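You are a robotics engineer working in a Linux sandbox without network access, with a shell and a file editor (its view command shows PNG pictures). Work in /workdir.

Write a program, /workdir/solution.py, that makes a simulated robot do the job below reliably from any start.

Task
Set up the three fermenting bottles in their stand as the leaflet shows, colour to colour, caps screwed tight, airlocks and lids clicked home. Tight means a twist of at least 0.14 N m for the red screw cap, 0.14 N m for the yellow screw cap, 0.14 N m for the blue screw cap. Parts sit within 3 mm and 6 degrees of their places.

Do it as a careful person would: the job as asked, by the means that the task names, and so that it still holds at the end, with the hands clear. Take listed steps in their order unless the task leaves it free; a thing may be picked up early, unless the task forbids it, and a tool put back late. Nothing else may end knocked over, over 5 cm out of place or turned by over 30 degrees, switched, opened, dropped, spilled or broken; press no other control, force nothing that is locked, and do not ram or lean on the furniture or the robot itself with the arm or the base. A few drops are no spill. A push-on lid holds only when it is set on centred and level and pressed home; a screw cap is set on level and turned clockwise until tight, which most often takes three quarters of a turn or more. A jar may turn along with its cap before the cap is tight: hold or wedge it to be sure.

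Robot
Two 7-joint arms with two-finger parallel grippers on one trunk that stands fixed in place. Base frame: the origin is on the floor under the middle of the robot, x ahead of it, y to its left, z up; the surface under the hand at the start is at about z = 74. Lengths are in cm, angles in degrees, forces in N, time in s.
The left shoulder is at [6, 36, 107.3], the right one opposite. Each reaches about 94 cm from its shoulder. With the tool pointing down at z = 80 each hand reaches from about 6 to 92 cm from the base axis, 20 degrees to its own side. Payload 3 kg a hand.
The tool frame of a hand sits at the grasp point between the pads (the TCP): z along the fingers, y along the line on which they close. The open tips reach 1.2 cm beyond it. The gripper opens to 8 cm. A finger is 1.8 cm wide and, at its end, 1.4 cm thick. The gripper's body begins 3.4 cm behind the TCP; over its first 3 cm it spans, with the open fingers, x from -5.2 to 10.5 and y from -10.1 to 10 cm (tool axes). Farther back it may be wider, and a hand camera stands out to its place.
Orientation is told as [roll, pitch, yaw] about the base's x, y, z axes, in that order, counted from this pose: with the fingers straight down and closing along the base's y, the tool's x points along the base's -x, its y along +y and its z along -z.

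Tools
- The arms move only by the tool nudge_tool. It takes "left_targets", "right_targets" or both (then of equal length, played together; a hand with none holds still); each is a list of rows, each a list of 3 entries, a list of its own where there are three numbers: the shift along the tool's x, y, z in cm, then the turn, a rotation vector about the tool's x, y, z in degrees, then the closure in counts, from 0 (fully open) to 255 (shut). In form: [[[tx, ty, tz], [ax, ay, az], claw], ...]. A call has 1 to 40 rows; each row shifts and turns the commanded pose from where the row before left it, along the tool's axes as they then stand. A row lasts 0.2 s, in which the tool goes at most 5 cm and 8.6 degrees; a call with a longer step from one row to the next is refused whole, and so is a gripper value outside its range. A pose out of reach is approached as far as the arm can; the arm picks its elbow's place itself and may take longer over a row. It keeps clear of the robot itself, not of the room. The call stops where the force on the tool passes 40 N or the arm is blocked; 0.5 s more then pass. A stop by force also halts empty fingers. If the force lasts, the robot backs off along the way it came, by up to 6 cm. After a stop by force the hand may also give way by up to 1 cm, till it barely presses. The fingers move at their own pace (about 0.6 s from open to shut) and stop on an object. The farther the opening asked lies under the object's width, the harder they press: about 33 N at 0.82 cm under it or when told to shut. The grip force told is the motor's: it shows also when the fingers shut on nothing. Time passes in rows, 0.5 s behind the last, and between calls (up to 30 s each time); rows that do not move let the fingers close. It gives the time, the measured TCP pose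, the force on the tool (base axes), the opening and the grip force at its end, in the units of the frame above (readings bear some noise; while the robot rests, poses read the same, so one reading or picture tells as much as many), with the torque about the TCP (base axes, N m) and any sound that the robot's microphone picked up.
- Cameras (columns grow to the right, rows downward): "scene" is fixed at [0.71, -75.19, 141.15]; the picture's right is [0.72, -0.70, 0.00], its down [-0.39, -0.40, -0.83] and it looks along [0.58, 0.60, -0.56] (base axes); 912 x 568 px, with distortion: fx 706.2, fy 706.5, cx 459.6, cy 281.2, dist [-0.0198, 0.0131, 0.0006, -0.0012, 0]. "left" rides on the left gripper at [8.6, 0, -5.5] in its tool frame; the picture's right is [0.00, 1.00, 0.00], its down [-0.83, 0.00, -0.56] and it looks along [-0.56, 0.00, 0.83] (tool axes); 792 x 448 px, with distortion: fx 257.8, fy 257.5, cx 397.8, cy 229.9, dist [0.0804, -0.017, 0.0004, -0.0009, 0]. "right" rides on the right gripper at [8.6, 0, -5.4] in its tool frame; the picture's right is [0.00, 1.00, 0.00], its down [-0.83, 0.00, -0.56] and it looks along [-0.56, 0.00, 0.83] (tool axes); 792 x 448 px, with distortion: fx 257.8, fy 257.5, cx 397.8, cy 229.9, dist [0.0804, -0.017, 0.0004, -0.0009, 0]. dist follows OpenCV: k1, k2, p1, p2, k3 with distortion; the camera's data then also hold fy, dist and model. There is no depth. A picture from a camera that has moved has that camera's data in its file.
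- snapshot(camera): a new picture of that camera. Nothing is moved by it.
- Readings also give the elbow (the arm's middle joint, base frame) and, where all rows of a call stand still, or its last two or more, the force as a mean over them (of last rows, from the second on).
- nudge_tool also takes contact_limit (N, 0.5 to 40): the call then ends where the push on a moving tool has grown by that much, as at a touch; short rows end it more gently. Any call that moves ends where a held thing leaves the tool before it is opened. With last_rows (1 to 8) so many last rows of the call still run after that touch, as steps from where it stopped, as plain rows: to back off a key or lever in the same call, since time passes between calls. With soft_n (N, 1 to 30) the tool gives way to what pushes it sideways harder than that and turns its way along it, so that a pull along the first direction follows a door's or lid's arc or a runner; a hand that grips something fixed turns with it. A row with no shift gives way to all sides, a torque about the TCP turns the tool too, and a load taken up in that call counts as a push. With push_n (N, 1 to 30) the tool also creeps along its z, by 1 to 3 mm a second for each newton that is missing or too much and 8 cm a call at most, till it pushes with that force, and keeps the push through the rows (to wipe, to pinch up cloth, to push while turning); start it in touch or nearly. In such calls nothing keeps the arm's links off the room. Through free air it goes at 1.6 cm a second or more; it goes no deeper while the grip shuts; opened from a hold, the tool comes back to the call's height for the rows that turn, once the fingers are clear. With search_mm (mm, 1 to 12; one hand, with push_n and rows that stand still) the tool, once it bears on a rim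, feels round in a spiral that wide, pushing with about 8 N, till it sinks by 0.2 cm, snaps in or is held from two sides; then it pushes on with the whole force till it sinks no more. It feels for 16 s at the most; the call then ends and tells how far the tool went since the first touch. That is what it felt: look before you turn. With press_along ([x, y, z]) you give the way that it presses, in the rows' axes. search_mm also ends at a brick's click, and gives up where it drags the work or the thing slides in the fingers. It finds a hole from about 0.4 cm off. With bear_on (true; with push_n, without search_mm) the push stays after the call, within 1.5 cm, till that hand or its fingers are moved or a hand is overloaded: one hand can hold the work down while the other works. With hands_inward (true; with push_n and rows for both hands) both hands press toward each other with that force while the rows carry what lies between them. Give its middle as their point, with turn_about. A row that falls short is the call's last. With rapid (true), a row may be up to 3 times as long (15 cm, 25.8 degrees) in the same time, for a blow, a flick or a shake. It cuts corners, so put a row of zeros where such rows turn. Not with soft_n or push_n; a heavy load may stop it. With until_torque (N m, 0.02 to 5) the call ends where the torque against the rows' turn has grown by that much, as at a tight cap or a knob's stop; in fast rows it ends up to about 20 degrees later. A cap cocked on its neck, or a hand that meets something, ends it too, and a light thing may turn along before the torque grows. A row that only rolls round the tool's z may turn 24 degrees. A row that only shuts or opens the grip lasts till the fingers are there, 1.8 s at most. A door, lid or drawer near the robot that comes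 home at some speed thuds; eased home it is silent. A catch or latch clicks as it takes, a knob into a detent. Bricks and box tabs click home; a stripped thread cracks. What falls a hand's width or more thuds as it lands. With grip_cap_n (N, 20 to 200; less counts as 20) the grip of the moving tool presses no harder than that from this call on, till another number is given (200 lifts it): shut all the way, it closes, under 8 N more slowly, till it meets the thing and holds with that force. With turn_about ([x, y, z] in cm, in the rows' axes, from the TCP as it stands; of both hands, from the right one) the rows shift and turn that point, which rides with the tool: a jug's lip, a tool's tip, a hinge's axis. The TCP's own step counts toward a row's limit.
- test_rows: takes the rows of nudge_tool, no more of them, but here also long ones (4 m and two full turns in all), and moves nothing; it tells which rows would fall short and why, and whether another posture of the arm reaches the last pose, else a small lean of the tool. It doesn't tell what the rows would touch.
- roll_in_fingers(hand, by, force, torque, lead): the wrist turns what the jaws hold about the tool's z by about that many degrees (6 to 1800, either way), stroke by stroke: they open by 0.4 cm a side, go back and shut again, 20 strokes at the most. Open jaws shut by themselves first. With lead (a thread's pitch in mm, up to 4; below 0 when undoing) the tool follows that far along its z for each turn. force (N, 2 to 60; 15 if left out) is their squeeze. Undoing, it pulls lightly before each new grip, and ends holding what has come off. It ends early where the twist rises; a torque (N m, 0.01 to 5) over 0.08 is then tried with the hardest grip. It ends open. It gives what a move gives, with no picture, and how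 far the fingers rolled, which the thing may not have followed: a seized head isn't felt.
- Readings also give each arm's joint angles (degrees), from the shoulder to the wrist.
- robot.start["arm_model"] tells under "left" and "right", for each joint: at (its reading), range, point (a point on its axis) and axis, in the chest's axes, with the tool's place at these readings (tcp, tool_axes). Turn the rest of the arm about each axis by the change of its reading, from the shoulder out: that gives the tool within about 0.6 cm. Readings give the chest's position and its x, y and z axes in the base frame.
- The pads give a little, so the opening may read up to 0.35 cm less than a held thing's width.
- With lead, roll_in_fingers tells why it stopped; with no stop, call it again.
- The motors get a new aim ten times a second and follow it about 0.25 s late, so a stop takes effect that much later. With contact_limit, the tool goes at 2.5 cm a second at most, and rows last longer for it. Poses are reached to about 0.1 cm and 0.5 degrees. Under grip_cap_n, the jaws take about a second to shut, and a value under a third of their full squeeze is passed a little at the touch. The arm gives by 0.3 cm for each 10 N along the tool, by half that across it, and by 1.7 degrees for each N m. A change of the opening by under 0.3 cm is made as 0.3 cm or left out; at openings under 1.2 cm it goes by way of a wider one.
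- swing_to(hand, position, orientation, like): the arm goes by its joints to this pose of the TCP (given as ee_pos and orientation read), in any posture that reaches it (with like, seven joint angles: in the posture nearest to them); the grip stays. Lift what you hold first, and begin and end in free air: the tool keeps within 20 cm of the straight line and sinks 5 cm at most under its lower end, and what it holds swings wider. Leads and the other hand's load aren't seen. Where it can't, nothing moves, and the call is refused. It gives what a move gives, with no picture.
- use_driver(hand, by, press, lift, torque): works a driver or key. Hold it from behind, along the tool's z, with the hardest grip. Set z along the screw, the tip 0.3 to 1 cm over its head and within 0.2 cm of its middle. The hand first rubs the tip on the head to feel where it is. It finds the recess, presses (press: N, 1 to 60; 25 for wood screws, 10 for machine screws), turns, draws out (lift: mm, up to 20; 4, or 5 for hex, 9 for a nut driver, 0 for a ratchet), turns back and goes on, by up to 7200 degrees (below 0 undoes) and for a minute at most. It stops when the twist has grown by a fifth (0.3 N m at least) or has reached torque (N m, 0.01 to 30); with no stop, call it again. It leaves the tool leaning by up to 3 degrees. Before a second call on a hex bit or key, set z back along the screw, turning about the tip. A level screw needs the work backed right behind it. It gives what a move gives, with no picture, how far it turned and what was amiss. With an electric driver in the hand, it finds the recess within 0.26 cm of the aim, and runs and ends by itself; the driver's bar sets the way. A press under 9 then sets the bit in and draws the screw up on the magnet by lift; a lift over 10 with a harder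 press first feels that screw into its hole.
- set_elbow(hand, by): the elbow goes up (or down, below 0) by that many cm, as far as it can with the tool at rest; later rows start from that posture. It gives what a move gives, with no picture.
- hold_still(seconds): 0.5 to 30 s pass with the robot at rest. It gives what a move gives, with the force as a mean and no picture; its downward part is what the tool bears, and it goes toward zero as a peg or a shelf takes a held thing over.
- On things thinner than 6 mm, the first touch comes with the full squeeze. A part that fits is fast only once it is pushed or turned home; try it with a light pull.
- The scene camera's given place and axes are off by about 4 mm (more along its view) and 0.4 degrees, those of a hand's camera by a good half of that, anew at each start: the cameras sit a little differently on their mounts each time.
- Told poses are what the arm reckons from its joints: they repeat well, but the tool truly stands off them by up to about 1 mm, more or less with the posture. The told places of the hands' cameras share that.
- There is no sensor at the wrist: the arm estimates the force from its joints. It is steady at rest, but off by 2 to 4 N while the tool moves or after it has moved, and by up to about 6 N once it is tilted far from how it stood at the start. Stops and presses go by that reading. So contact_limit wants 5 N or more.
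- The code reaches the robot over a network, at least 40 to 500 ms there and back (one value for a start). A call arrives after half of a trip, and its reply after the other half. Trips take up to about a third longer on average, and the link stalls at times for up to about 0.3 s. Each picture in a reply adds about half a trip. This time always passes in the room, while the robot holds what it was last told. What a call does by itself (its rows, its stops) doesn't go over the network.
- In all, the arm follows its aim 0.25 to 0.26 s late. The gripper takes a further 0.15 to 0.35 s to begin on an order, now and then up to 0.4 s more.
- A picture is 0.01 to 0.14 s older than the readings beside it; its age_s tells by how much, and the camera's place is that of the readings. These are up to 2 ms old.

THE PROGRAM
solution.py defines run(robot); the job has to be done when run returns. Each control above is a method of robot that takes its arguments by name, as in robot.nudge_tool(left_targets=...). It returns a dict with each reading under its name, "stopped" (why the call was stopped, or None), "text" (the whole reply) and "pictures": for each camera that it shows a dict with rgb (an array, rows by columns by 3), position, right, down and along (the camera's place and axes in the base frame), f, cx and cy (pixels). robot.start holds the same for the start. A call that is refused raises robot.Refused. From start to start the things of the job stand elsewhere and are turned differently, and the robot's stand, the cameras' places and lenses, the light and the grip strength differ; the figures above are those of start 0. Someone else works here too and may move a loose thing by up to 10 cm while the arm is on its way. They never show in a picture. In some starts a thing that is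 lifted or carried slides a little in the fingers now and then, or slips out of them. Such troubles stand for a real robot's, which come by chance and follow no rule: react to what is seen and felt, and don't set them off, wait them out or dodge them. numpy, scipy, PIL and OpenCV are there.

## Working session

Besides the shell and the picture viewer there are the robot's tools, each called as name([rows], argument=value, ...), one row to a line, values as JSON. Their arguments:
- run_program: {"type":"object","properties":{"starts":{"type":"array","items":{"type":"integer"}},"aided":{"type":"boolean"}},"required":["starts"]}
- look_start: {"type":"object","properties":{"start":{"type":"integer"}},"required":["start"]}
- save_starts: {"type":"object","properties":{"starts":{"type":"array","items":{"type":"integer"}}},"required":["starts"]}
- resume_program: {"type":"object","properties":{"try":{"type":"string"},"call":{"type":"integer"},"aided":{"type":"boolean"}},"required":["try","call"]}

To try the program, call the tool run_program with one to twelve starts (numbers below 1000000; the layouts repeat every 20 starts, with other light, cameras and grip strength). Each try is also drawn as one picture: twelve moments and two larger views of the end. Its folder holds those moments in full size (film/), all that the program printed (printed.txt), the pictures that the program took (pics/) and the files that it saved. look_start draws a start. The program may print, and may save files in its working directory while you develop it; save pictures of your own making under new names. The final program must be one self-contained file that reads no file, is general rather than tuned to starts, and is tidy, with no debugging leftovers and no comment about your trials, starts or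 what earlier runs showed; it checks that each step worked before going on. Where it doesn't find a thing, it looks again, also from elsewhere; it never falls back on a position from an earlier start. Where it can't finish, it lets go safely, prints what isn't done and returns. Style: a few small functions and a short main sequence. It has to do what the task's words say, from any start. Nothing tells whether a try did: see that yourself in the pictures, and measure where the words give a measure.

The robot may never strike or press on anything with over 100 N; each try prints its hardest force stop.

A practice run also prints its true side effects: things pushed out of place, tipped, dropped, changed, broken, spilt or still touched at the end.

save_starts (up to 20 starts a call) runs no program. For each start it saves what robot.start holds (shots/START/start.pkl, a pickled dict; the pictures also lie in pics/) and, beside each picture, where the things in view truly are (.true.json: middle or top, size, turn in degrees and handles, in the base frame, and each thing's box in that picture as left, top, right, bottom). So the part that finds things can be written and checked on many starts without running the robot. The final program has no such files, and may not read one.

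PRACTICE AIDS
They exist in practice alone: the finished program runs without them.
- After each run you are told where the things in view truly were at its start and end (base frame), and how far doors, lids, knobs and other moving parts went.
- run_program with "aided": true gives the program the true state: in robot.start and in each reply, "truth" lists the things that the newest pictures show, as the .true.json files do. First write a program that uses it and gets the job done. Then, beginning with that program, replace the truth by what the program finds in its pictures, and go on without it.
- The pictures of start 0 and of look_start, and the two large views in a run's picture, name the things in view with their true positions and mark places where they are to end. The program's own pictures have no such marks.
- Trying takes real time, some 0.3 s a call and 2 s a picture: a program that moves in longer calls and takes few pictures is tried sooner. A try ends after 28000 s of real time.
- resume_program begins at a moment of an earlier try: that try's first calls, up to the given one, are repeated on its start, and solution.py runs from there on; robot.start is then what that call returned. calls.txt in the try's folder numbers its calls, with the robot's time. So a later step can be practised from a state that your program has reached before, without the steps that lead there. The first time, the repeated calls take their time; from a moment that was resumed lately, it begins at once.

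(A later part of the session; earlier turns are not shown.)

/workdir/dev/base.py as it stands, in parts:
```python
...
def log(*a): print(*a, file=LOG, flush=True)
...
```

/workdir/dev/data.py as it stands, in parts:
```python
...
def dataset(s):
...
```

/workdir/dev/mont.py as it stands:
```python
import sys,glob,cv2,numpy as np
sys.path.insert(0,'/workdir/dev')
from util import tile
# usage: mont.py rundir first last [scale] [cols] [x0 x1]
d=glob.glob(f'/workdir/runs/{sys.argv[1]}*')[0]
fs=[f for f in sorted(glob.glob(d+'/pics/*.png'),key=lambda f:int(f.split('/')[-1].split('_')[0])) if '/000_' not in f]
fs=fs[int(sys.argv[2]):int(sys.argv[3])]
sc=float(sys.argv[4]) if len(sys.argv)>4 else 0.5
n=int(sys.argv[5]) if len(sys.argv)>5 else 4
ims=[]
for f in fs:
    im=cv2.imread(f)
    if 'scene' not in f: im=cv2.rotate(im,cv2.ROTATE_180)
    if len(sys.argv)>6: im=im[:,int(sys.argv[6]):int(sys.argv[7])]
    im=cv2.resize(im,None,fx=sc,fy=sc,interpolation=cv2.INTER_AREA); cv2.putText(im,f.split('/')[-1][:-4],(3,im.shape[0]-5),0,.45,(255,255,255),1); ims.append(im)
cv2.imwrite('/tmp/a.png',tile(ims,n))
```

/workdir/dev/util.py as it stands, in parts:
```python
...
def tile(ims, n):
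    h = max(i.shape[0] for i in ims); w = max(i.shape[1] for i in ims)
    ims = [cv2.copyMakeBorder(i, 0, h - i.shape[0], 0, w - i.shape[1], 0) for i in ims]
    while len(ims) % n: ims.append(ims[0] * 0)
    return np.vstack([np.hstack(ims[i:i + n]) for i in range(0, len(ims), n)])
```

View /tmp/a.png

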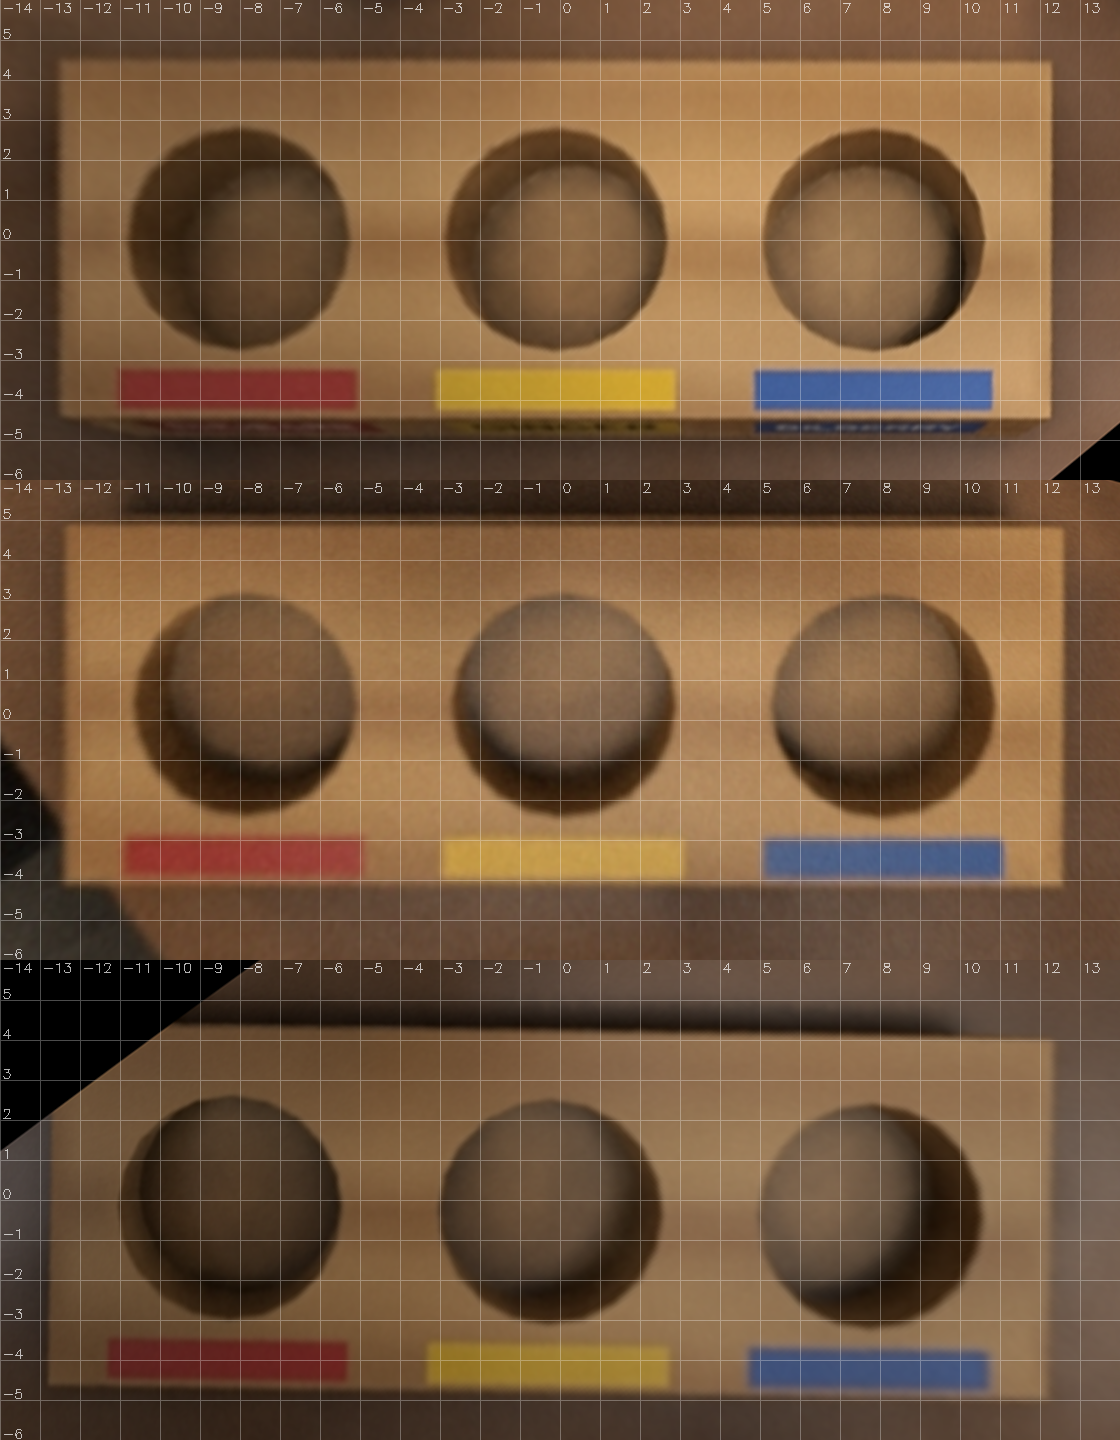

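```bash
cd /workdir && cat > dev/t3.py <<'EOF'
from data import *
from scipy.optimize import least_squares
from scipy.spatial.transform import Rotation as Rot
import time
class View:
    def __init__(s,pic):
        s.pic=pic; s.axes=np.array([pic['right'],pic['down'],pic['along']]); s.origin=np.array(pic['position'])
        im=pic['rgb'].astype(np.float32)
        s.img=cv2.GaussianBlur(im,(0,0),0.6)
    def project(s,P,fix):
        Q=((P-s.origin)@s.axes.T-fix[:3])@Rot.from_rotvec(fix[3:],degrees=True).as_matrix()
        d=s.pic; z=np.maximum(Q[...,2],.5); x,y=Q[...,0]/z,Q[...,1]/z;k1,k2,p1,p2,k3=d['dist'];r2=np.minimum(x*x+y*y,4)
        k=1+k1*r2+k2*r2**2+k3*r2**3
        return np.stack([d['f']*(x*k+2*p1*x*y+p2*(r2+2*x*x))+d['cx'],d['fy']*(y*k+p1*(r2+2*y*y)+2*p2*x*y)+d['cy']],-1)
def rectangle(cx,cy,hx,hy,step=.5):
    P=[];N=[]
    for s in(-1,1):
        for a in np.linspace(-hx+.35,hx-.35,max(1,int(2*hx/step))): P.append([cx+a,cy+s*hy,0]);N.append([0,s,0])
        for a in np.linspace(-hy+.35,hy-.35,max(2,int(2*hy/step))): P.append([cx+s*hx,cy+a,0]);N.append([s,0,0])
    return np.array(P,float),np.array(N,float)
def stand():
    a=np.linspace(0,2*np.pi,36,endpoint=False);n=np.stack([np.cos(a),np.sin(a),0*a],1)
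    parts=[rectangle(0,0,12.5,4.5)+(0,)]
    for u in(-8,0,8): parts+=[(n*2.79+[u,0,0],n,1),rectangle(u,-3.8,3,.5)+(2,)]
    return np.vstack([p[0] for p in parts]),np.vstack([p[1] for p in parts]),np.concatenate([[p[2]]*len(p[0]) for p in parts])
P0,N0,G=stand();T0=np.cross([0,0,1],N0)
def world(x,P):
    Q=P@Rot.from_euler('z',x[3],degrees=True).as_matrix().T+x[:3]; return Q
def measure(v,uv,n,reach):
    s=np.arange(-reach-1,reach+1.01,.5); q=(uv[:,None]+s[None,:,None]*n[:,None]).astype(np.float32)
    prof=cv2.remap(v.img,q[...,0],q[...,1],cv2.INTER_CUBIC,borderMode=cv2.BORDER_REPLICATE)
    g=np.linalg.norm(prof[:,2:]-prof[:,:-2],axis=2); s=s[1:-1]
    i=np.clip(np.argmax(g*np.exp(-.5*(s/reach)**2),1),1,len(s)-2);r=np.arange(len(i))
    for _ in range(2): i=np.clip(i+np.argmax([g[r,i-1],g[r,i],g[r,i+1]],0)-1,1,len(s)-2)
    a,b,c=g[r,i-1],g[r,i],g[r,i+1]; d=s[i]+.5*np.clip(.5*(a-c)/np.minimum(a-2*b+c,-1e-6),-1,1)
    ok=(b>=a)&(b>=c)&(uv>3).all(1)&(uv<[788,444]).all(1)
    return d,ok*np.clip((b-3)/8,0,1)
def calib(views,x,shape=False,zfree=True):
    x0=x.copy()
    def pts(x): 
        P=P0+(N0*x[10:13][G][:,None]); P[:,2]+=(G==2)*x[13]; return world(x,P)
    sig=np.array([9,9,.3 if zfree else 1e-3,20,.2,.2,.2,.25,.25,.25]+[.1 if shape else 1e-3]*4)
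    for reach in(8,5,3,2,2):
        obs=[]
        for v in views:
            P=pts(x);uv=v.project(P,x[4:10]);t=v.project(P+.05*(world(x,T0)-x[:3]),x[4:10])-uv;n=t[:,::-1]*[1,-1]/np.linalg.norm(t,axis=1,keepdims=True)
            d,w=measure(v,uv,n,reach);obs.append((uv+d[:,None]*n,n,w))
        def res(x,pri=True):
            P=pts(x); r=[((v.project(P,x[4:10])-q)*n).sum(1) for v,(q,n,w) in zip(views,obs)]
            return np.concatenate(r)
        W=np.concatenate([o[2] for o in obs])
        for it in range(4):
            r=res(x);J=np.stack([(res(x+1e-3*e)-r)/1e-3 for e in np.eye(len(x))],1)
            w=W/(1+(r/(reach/4))**2)/4
            x=x-np.linalg.solve(J.T@(w[:,None]*J)+np.diag(sig**-2.),J.T@(w*r)+(x-x0)/sig**2)
    r=res(x)
    return x,np.median(abs(r[W>.5])),[round(float(np.median(abs(a[b>.5]))),2) for a,b in zip(r.reshape(len(views),-1),W.reshape(len(views),-1))]
if __name__=='__main__':
  np.set_printoptions(precision=3)
  A=[]
  for s in range(20,40):
    data,truth=dataset(s);t=truth[0]
    for arm in('left','right'):
        vs=[View(e['pic']) for e in data if e['arm']==arm and e['tag']=='cal']
        x0=np.array([t['centre'][0],t['centre'][1],77,t['yaw']]+[0]*10,float)
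        t0=time.time();x,m,ms=calib(vs,x0,True);A.append(x-x0)
        print(s,arm[0],x-x0,round(m,2),ms)
  print(np.mean(A,0),np.std(A,0))
EOF
python dev/t3.py
```

```text
20 l [-0.104  0.083 -0.104 -0.363 -0.01   0.068  0.002 -0.154  0.121 -0.07  -0.006 -0.004  0.001  0.055] 0.13 [0.14, 0.13, 0.13, 0.17, 0.11, 0.12]
20 r [-0.049 -0.05   0.066 -0.386  0.121  0.317  0.102 -0.072  0.077 -0.165 -0.01  -0.005  0.004  0.047] 0.1 [0.12, 0.08, 0.09, 0.14, 0.11, 0.09]
21 l [ 0.167  0.008 -0.026 -0.018  0.007 -0.13   0.568 -0.033 -0.003  0.026 -0.006 -0.001  0.004  0.04 ] 0.12 [0.1, 0.13, 0.11, 0.16, 0.13, 0.1]
21 r [ 0.049  0.135  0.043 -0.004 -0.031  0.1   -0.202  0.014  0.069 -0.016 -0.004 -0.007  0.004  0.055] 0.14 [0.13, 0.15, 0.14, 0.18, 0.13, 0.1]
22 l [ 0.047  0.034 -0.078 -0.331  0.079 -0.359  0.152 -0.042 -0.069 -0.137 -0.006 -0.004  0.005  0.048] 0.15 [0.17, 0.15, 0.13, 0.22, 0.14, 0.14]
22 r [-0.043 -0.006 -0.008 -0.447  0.209  0.238  0.166 -0.325  0.14  -0.07   0.014 -0.018  0.009  0.105] 0.21 [0.24, 0.22, 0.21, 0.2, 0.15, 0.25]
23 l [-0.149 -0.05  -0.04   0.164 -0.193 -0.084 -0.02   0.03  -0.056  0.065 -0.003 -0.003  0.01   0.077] 0.13 [0.11, 0.15, 0.12, 0.13, 0.12, 0.14]
23 r [-0.091 -0.111  0.025  0.219 -0.094 -0.168  0.139  0.117  0.025 -0.079 -0.01   0.002  0.007  0.049] 0.11 [0.12, 0.1, 0.08, 0.14, 0.09, 0.14]
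24 l [ 0.042  0.139 -0.061 -0.192 -0.075 -0.082  0.396  0.063 -0.183 -0.021 -0.004 -0.007  0.003  0.048] 0.12 [0.14, 0.09, 0.13, 0.13, 0.12, 0.11]
24 r [-0.066  0.084 -0.004 -0.375  0.188 -0.042  0.118 -0.046  0.048  0.131  0.004 -0.02   0.007  0.078] 0.2 [0.18, 0.23, 0.2, 0.2, 0.17, 0.19]
25 l [-0.151  0.023 -0.02   0.165  0.201 -0.034  0.128 -0.075 -0.05   0.056 -0.007 -0.011  0.006  0.071] 0.13 [0.13, 0.11, 0.13, 0.13, 0.12, 0.14]
25 r [-0.01  -0.062  0.079  0.239 -0.173 -0.059 -0.161 -0.225  0.107 -0.088 -0.02  -0.004  0.042  0.125] 0.17 [0.17, 0.15, 0.13, 0.24, 0.13, 0.16]
26 l [-0.138  0.075 -0.088  0.425  0.224 -0.009 -0.233 -0.163  0.127  0.075 -0.006 -0.005  0.013  0.084] 0.15 [0.13, 0.19, 0.16, 0.18, 0.12, 0.14]
26 r [-0.073  0.068  0.09   0.437  0.117  0.068  0.323 -0.183 -0.029  0.001 -0.003 -0.003  0.002  0.054] 0.1 [0.15, 0.11, 0.1, 0.11, 0.09, 0.08]
27 l [-0.003 -0.08   0.002 -0.013 -0.006  0.17   0.306  0.094 -0.223  0.018  0.007 -0.012 -0.001  0.067] 0.19 [0.23, 0.19, 0.23, 0.19, 0.16, 0.12]
27 r [-0.017  0.089  0.016  0.022  0.207  0.117  0.27   0.083  0.045  0.136 -0.012 -0.004  0.003  0.057] 0.11 [0.1, 0.09, 0.14, 0.17, 0.11, 0.1]
28 l [-0.125  0.078 -0.053  0.33  -0.139  0.025 -0.011 -0.082  0.155 -0.175 -0.006  0.     0.003  0.055] 0.11 [0.09, 0.1, 0.12, 0.16, 0.12, 0.09]
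28 r [-0.089 -0.049  0.031  0.442 -0.157  0.098  0.167 -0.057 -0.07  -0.277 -0.009 -0.004  0.005  0.044] 0.12 [0.09, 0.12, 0.11, 0.16, 0.15, 0.11]
29 l [-0.114  0.052 -0.131 -0.406  0.291 -0.169  0.173  0.165  0.078 -0.026  0.004 -0.014 -0.005  0.051] 0.17 [0.15, 0.16, 0.15, 0.21, 0.16, 0.19]
29 r [ 0.035  0.008  0.02  -0.352 -0.065  0.238 -0.094  0.115  0.048  0.005  0.005 -0.016 -0.005  0.058] 0.15 [0.14, 0.15, 0.13, 0.21, 0.15, 0.12]
30 l [-0.271 -0.067 -0.126  0.435  0.254  0.176  0.517 -0.161  0.342 -0.226 -0.003 -0.006  0.001  0.042] 0.15 [0.15, 0.19, 0.12, 0.18, 0.12, 0.13]
30 r [ 0.026 -0.071  0.059  0.42  -0.013 -0.108  0.113  0.117  0.087  0.046 -0.004 -0.005  0.035  0.14 ] 0.19 [0.22, 0.2, 0.16, 0.22, 0.16, 0.2]
31 l [ 0.063  0.072 -0.08  -0.143  0.063  0.127  0.043 -0.201 -0.132  0.052 -0.009 -0.004  0.008  0.05 ] 0.12 [0.16, 0.1, 0.12, 0.15, 0.13, 0.1]
31 r [-0.08   0.061  0.036 -0.192 -0.018  0.059 -0.086 -0.279 -0.055  0.027 -0.013 -0.008  0.017  0.078] 0.16 [0.16, 0.17, 0.14, 0.18, 0.15, 0.16]
32 l [ 0.075 -0.072 -0.079 -0.565  0.119 -0.31   0.274 -0.211  0.112 -0.018 -0.009 -0.005  0.001  0.05 ] 0.16 [0.15, 0.13, 0.22, 0.22, 0.12, 0.15]
32 r [ 0.138 -0.049 -0.084 -0.859  0.113 -0.098  0.224  0.152  0.221 -0.358  0.006 -0.013  0.008  0.094] 0.19 [0.18, 0.22, 0.18, 0.21, 0.18, 0.2]
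33 l [ 0.122 -0.047 -0.042 -0.053  0.066  0.215  0.122 -0.179  0.107 -0.074  0.004 -0.017 -0.002  0.063] 0.21 [0.18, 0.27, 0.25, 0.17, 0.19, 0.17]
33 r [ 0.124  0.094  0.086  0.017 -0.103 -0.01   0.005 -0.021  0.098  0.001 -0.006 -0.004  0.003  0.049] 0.12 [0.13, 0.12, 0.11, 0.13, 0.11, 0.11]
34 l [ 0.182  0.105 -0.027  0.561 -0.157  0.096 -0.28  -0.018  0.171 -0.109 -0.014 -0.004  0.028  0.107] 0.14 [0.14, 0.12, 0.18, 0.15, 0.12, 0.14]
34 r [ 0.041  0.032 -0.022  0.501  0.115  0.104  0.072 -0.017  0.117  0.05  -0.012 -0.005  0.034  0.126] 0.15 [0.16, 0.14, 0.22, 0.15, 0.11, 0.14]
35 l [-0.064 -0.098 -0.097  0.317  0.22   0.246  0.108  0.097  0.083 -0.088 -0.009 -0.002  0.006  0.058] 0.15 [0.16, 0.19, 0.2, 0.15, 0.12, 0.09]
35 r [ 0.073  0.018  0.057  0.225 -0.195 -0.321  0.217 -0.035 -0.183  0.185 -0.008 -0.005  0.005  0.041] 0.12 [0.1, 0.12, 0.13, 0.14, 0.1, 0.11]
36 l [-0.014  0.108 -0.047 -0.539  0.005 -0.233  0.342  0.217  0.103 -0.06  -0.001 -0.01   0.001  0.056] 0.16 [0.13, 0.14, 0.2, 0.19, 0.19, 0.11]
36 r [-0.052 -0.014  0.046 -0.537  0.344 -0.019 -0.072 -0.093  0.103 -0.234  0.002 -0.011 -0.     0.051] 0.15 [0.13, 0.15, 0.14, 0.23, 0.16, 0.13]
37 l [ 0.057 -0.1   -0.09   0.493  0.236 -0.015 -0.201  0.066 -0.04   0.177 -0.01  -0.009  0.003  0.048] 0.12 [0.1, 0.1, 0.17, 0.12, 0.11, 0.11]
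37 r [ 0.073  0.079 -0.039  0.338  0.214  0.15   0.01  -0.112  0.028  0.012 -0.002 -0.013 -0.003  0.041] 0.16 [0.17, 0.13, 0.19, 0.18, 0.16, 0.15]
38 l [-0.032 -0.153 -0.072  0.032  0.05  -0.062  0.156  0.108  0.044  0.303 -0.003 -0.004  0.001  0.043] 0.13 [0.11, 0.11, 0.15, 0.22, 0.14, 0.1]
38 r [-0.005 -0.056 -0.005  0.09  -0.032  0.098  0.378  0.036 -0.025  0.062  0.006 -0.017 -0.006  0.051] 0.17 [0.18, 0.13, 0.18, 0.2, 0.16, 0.16]
39 l [-0.022 -0.15  -0.039 -0.284 -0.358 -0.124 -0.346 -0.025 -0.101 -0.077 -0.011 -0.002  0.004  0.048] 0.11 [0.1, 0.09, 0.13, 0.12, 0.13, 0.09]
39 r [ 0.048 -0.057  0.017 -0.158  0.23   0.075  0.262  0.074  0.007  0.121 -0.005 -0.002  0.034  0.136] 0.15 [0.25, 0.1, 0.16, 0.2, 0.1, 0.16]
[-0.01   0.003 -0.02  -0.009  0.046  0.009  0.104 -0.032  0.036 -0.02  -0.004 -0.007  0.007  0.066] [0.095 0.079 0.06  0.358 0.159 0.159 0.207 0.129 0.112 0.129 0.007 0.005 0.011 0.027]
```

```bash
cd /workdir && cat > dev/t4.py <<'EOF'
from data import *
def white(im): return np.median(np.concatenate([im[400:440,150:200].reshape(-1,3),im[400:440,600:650].reshape(-1,3)]),0)*2.05
def maps(im,w):
    I=cv2.GaussianBlur(im.astype(np.float32),(0,0),.7)/w.astype(np.float32)
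    L=np.log(I+.02); a=L[...,0]-L[...,1]; b=L[...,1]-L[...,2]
    st=lambda x,lo,hi: np.clip((x-lo)/(hi-lo),0,1)
    red=st(a-.8*np.maximum(b,0),.2,.45)
    yel=st(b-.9*np.maximum(a,0),.25,.5)
    blu=st(-b,.0,.25)
    wh=st(.3-np.abs(a)-np.abs(b),0,.12)*st(I[...,1],.3,.5)
    return red,yel,blu,wh
if __name__=='__main__':
  ims=[]
  for s,k in((20,6),(20,7),(30,0),(35,5),(37,1)):
    data,truth=dataset(s)
    im=data[k]['pic']['rgb'];w=white(im)
    r,y,b,wh=maps(im,w)
    m=np.clip(np.stack([b+wh*.7,y+wh*.7,r+y+wh*.7],-1),0,1)*255
    ims+=[cv2.rotate(np.clip(im/w*255,0,255).astype(np.uint8)[:,:,::-1],cv2.ROTATE_180)[100:400],cv2.rotate(m.astype(np.uint8),cv2.ROTATE_180)[100:400]]
  cv2.imwrite('/tmp/a.png',tile(ims,2))
EOF
python dev/t4.py
```

```text
(no output)
```

View /tmp/a.png

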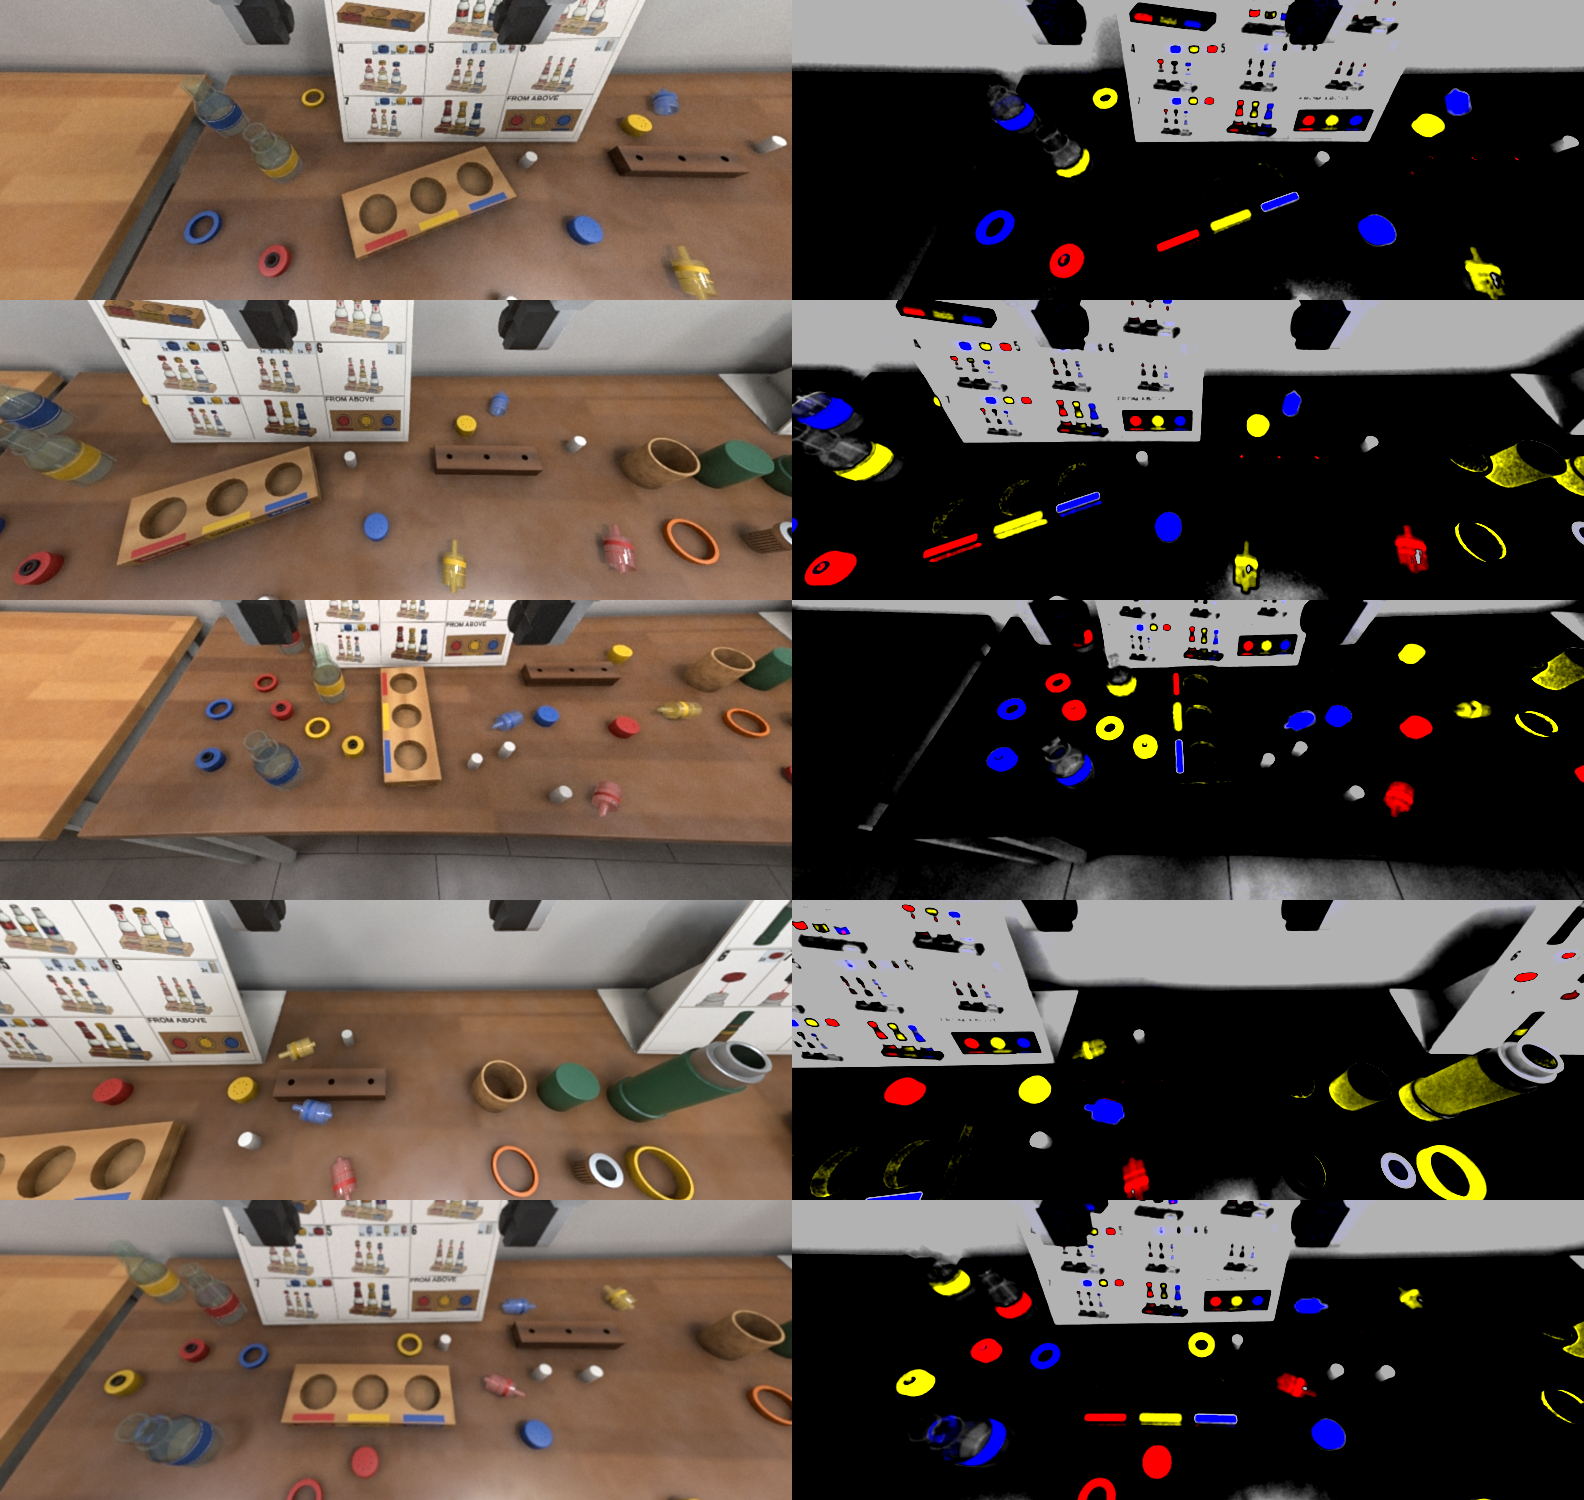

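```bash
cd /workdir && ls runs/004_start0/pics runs/006_start0/pics runs/011_start0/pics | grep png | tr '\n' ' '; python dev/mont.py 004 0 24 0.75 6 230 560
```

```text
000_left.png 000_right.png 000_scene.png 004_right.png 008_right.png 012_right.png 017_right.png 021_right.png 026_right.png 031_right.png 034_right.png 040_right.png 046_left.png 049_left.png 054_left.png 058_left.png 062_left.png 067_left.png 000_left.png 000_right.png 000_scene.png 007_left.png 011_left.png 016_left.png 023_left.png 027_left.png 031_left.png 038_left.png 042_left.png 044_left.png 055_left.png 147_right.png 152_right.png 156_right.png 158_right.png 160_right.png 168_right.png 171_right.png 177_right.png 180_right.png 182_right.png 186_right.png 192_right.png 196_right.png 198_right.png 209_right.png 
```

View /tmp/a.png

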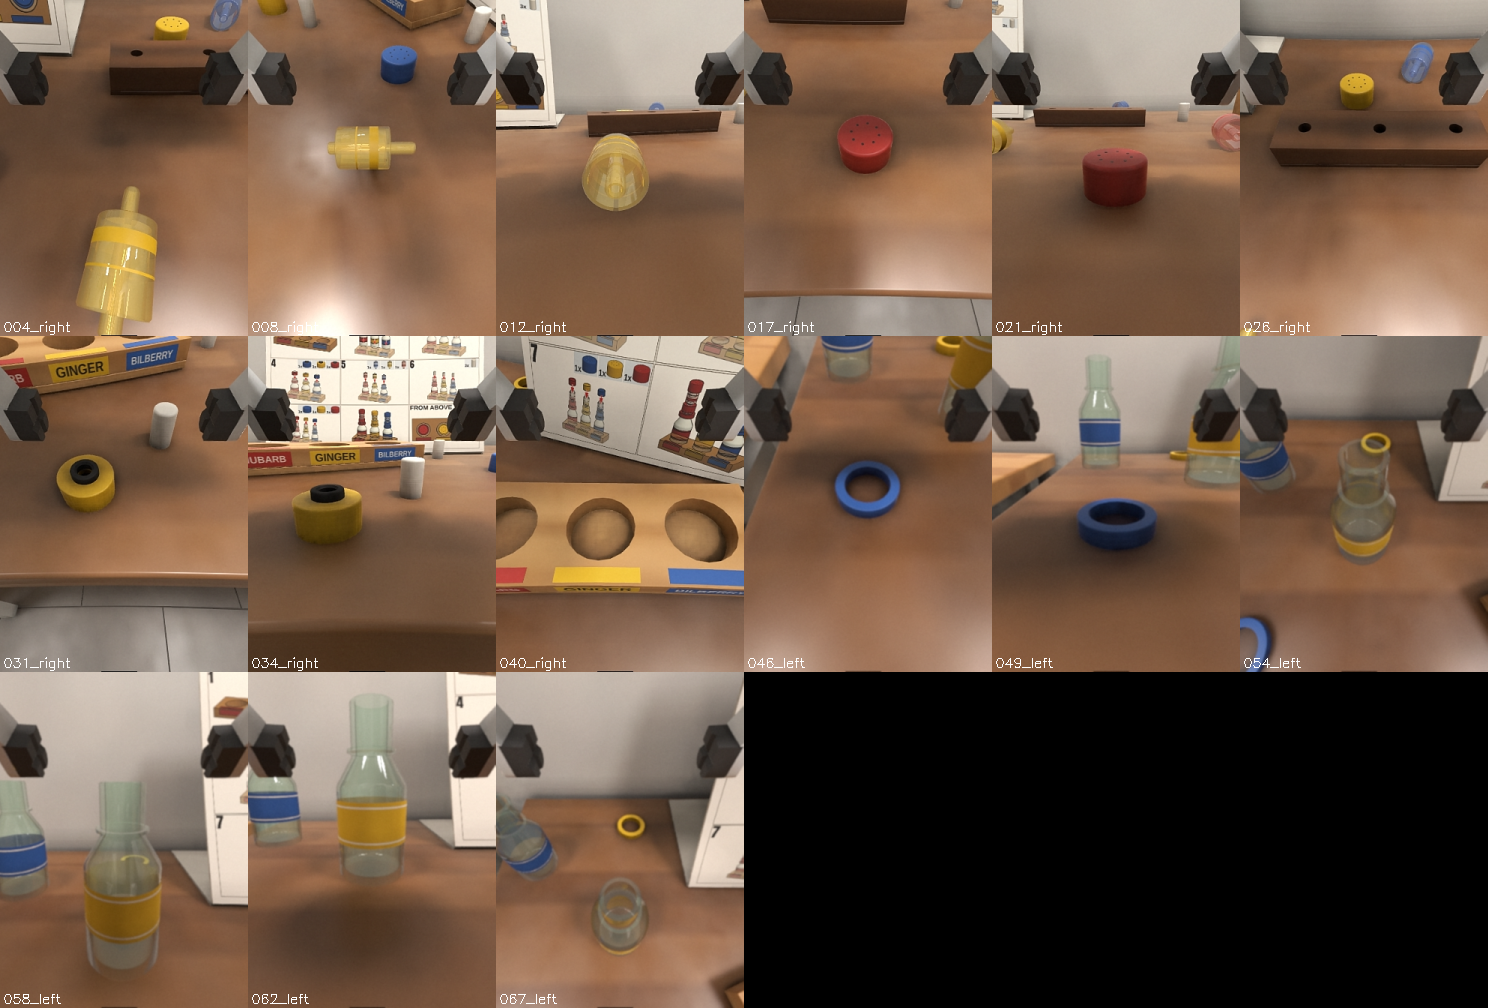

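```bash
cd /workdir && python dev/mont.py 006 0 24 0.75 6 230 560; cp /tmp/a.png /tmp/b.png;  python dev/mont.py 011 0 24 0.75 6 230 560; python -c "
import cv2,numpy as np
a=cv2.imread('/tmp/b.png');b=cv2.imread('/tmp/a.png');cv2.imwrite('/tmp/a.png',np.vstack([a,b]))"
```

```text
(no output)
```

View /tmp/a.png

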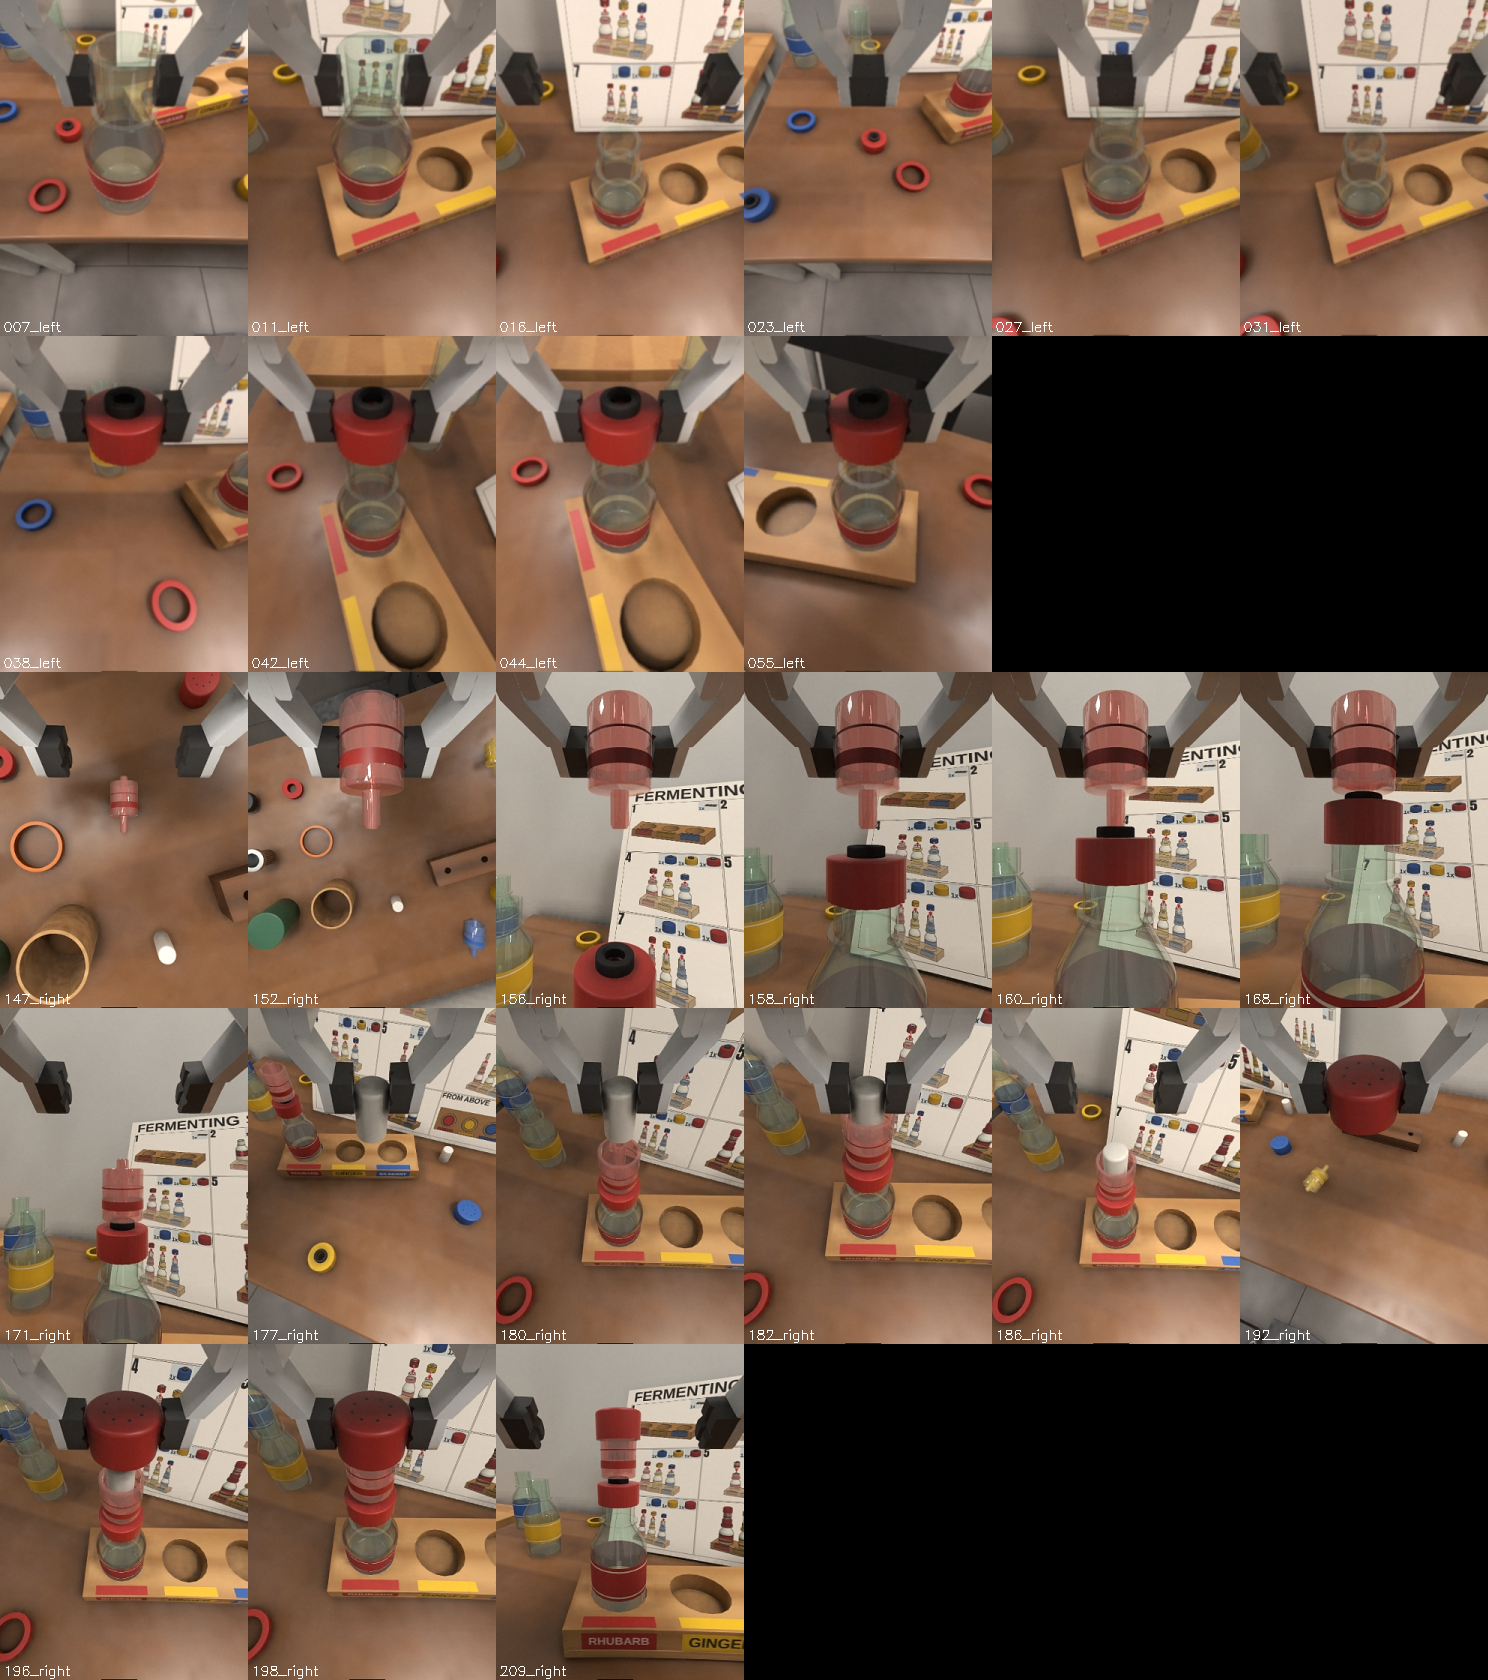

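```bash
cd /workdir && cat dev/e5.py | head -70; grep -n "fall short" -r runs/*/log.txt runs/*/printed.txt | head -8 | cut -c1-700
```

```text
def tr(r,names):
    log('      ', [(t['name'][-6:],t['centre'],t['yaw'],t['tilt']) for t in r['truth'] if t['name'] in names and np.hypot(t['centre'][0]-63,t['centre'][1]-8)<6])
def run(robot):
    R = Arm(robot, 'right'); L = Arm(robot, 'left')
    N=['red airlock','airlock bell','red vented lid','red screw cap']
    L.grip(0); L.up(100); L.go([45,40,100],ori())
    psi=-18; s=np.array([np.cos(np.radians(psi)),np.sin(np.radians(psi)),0])
    c=np.array([60.1,-54.8,75.55])-0.7*s
    th=55
    Q=ori(0,90-th,psi+180)
    R.go([58,-50,95],ori(0,0,80)); R.width(5.5); R.go(c+[0,0,12],Q); R.snap(); R.go(c+[0,0,3]); R.go(c,step=1,contact_limit=8); R.show('down'); R.grip(255); R.show('grip')
    R.up(100); R.snap()
    R.go([55,-25,102],ori(0,0,90)); H=np.array([63.42,8.42,0]); R.go(H+[0,0,98],ori(0,-th,20)); R.snap(); tr(R.r,N)
    R.go(H+[0,0,93]); R.show('above'); tr(R.r,N); R.snap()
    R.go(H+[0,0,89.5],step=0.3,contact_limit=6); R.show('touch'); tr(R.r,N); R.snap()
    for i in range(6):
        R.go(R.cp-[0,0,0.25],step=0.125); R.show('push'); tr(R.r,N)
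        if R.r['right_wrist_force'][2]>25: break
    R.snap(); R.width(5.5); R.go(R.cp-R.cR[:,2]*6+[0,0,2]); R.snap(); tr(R.r,N)
    R.go([53.2,-8.2,100],ori(0,0,20)); R.up(77.2); R.grip(255); R.show('bell'); R.up(100); R.snap()
    R.go(H+[0,0,100]); R.up(97); R.snap(); R.go(H+[0,0,93.6],step=.3,contact_limit=6); R.show('bell in'); tr(R.r,N); R.snap(); R.width(4); R.up(98); R.snap(); tr(R.r,N)
    R.go([50.5,-43.3,100],ori(0,0,20)); R.grip(0); R.up(75.5); R.grip(255); R.show('lid'); R.up(100); R.snap()
    R.go(H+[0,0,100]); R.up(96); R.snap(); R.go(H+[0,0,91],step=.3,contact_limit=6); R.show('lid on'); tr(R.r,N); R.snap()
    for i in range(6):
        R.go(R.cp-[0,0,0.2],step=0.1); R.show('push'); tr(R.r,N)
        if R.r['right_wrist_force'][2]>25: break
    R.grip(0); R.up(100); R.go([57,6,92],ori(0,-40,20)); R.snap(); tr(R.r,N)
runs/005_start0/printed.txt:33:{'stopped': None, 'text': 'left hand would fall short: row 1, 2 (row 1: joint 2, 7 at its end (1 is at the shoulder); short by 0.2 cm and 29.0 degrees; another posture of the arm reaches the last pose)', 'left hand would fall short': 'row 1, 2 (row 1: joint 2, 7 at its end (1 is at the shoulder); short by 0.2 cm and 29.0 degrees; another posture of the arm reaches the last pose)', 'pictures': {}}
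```

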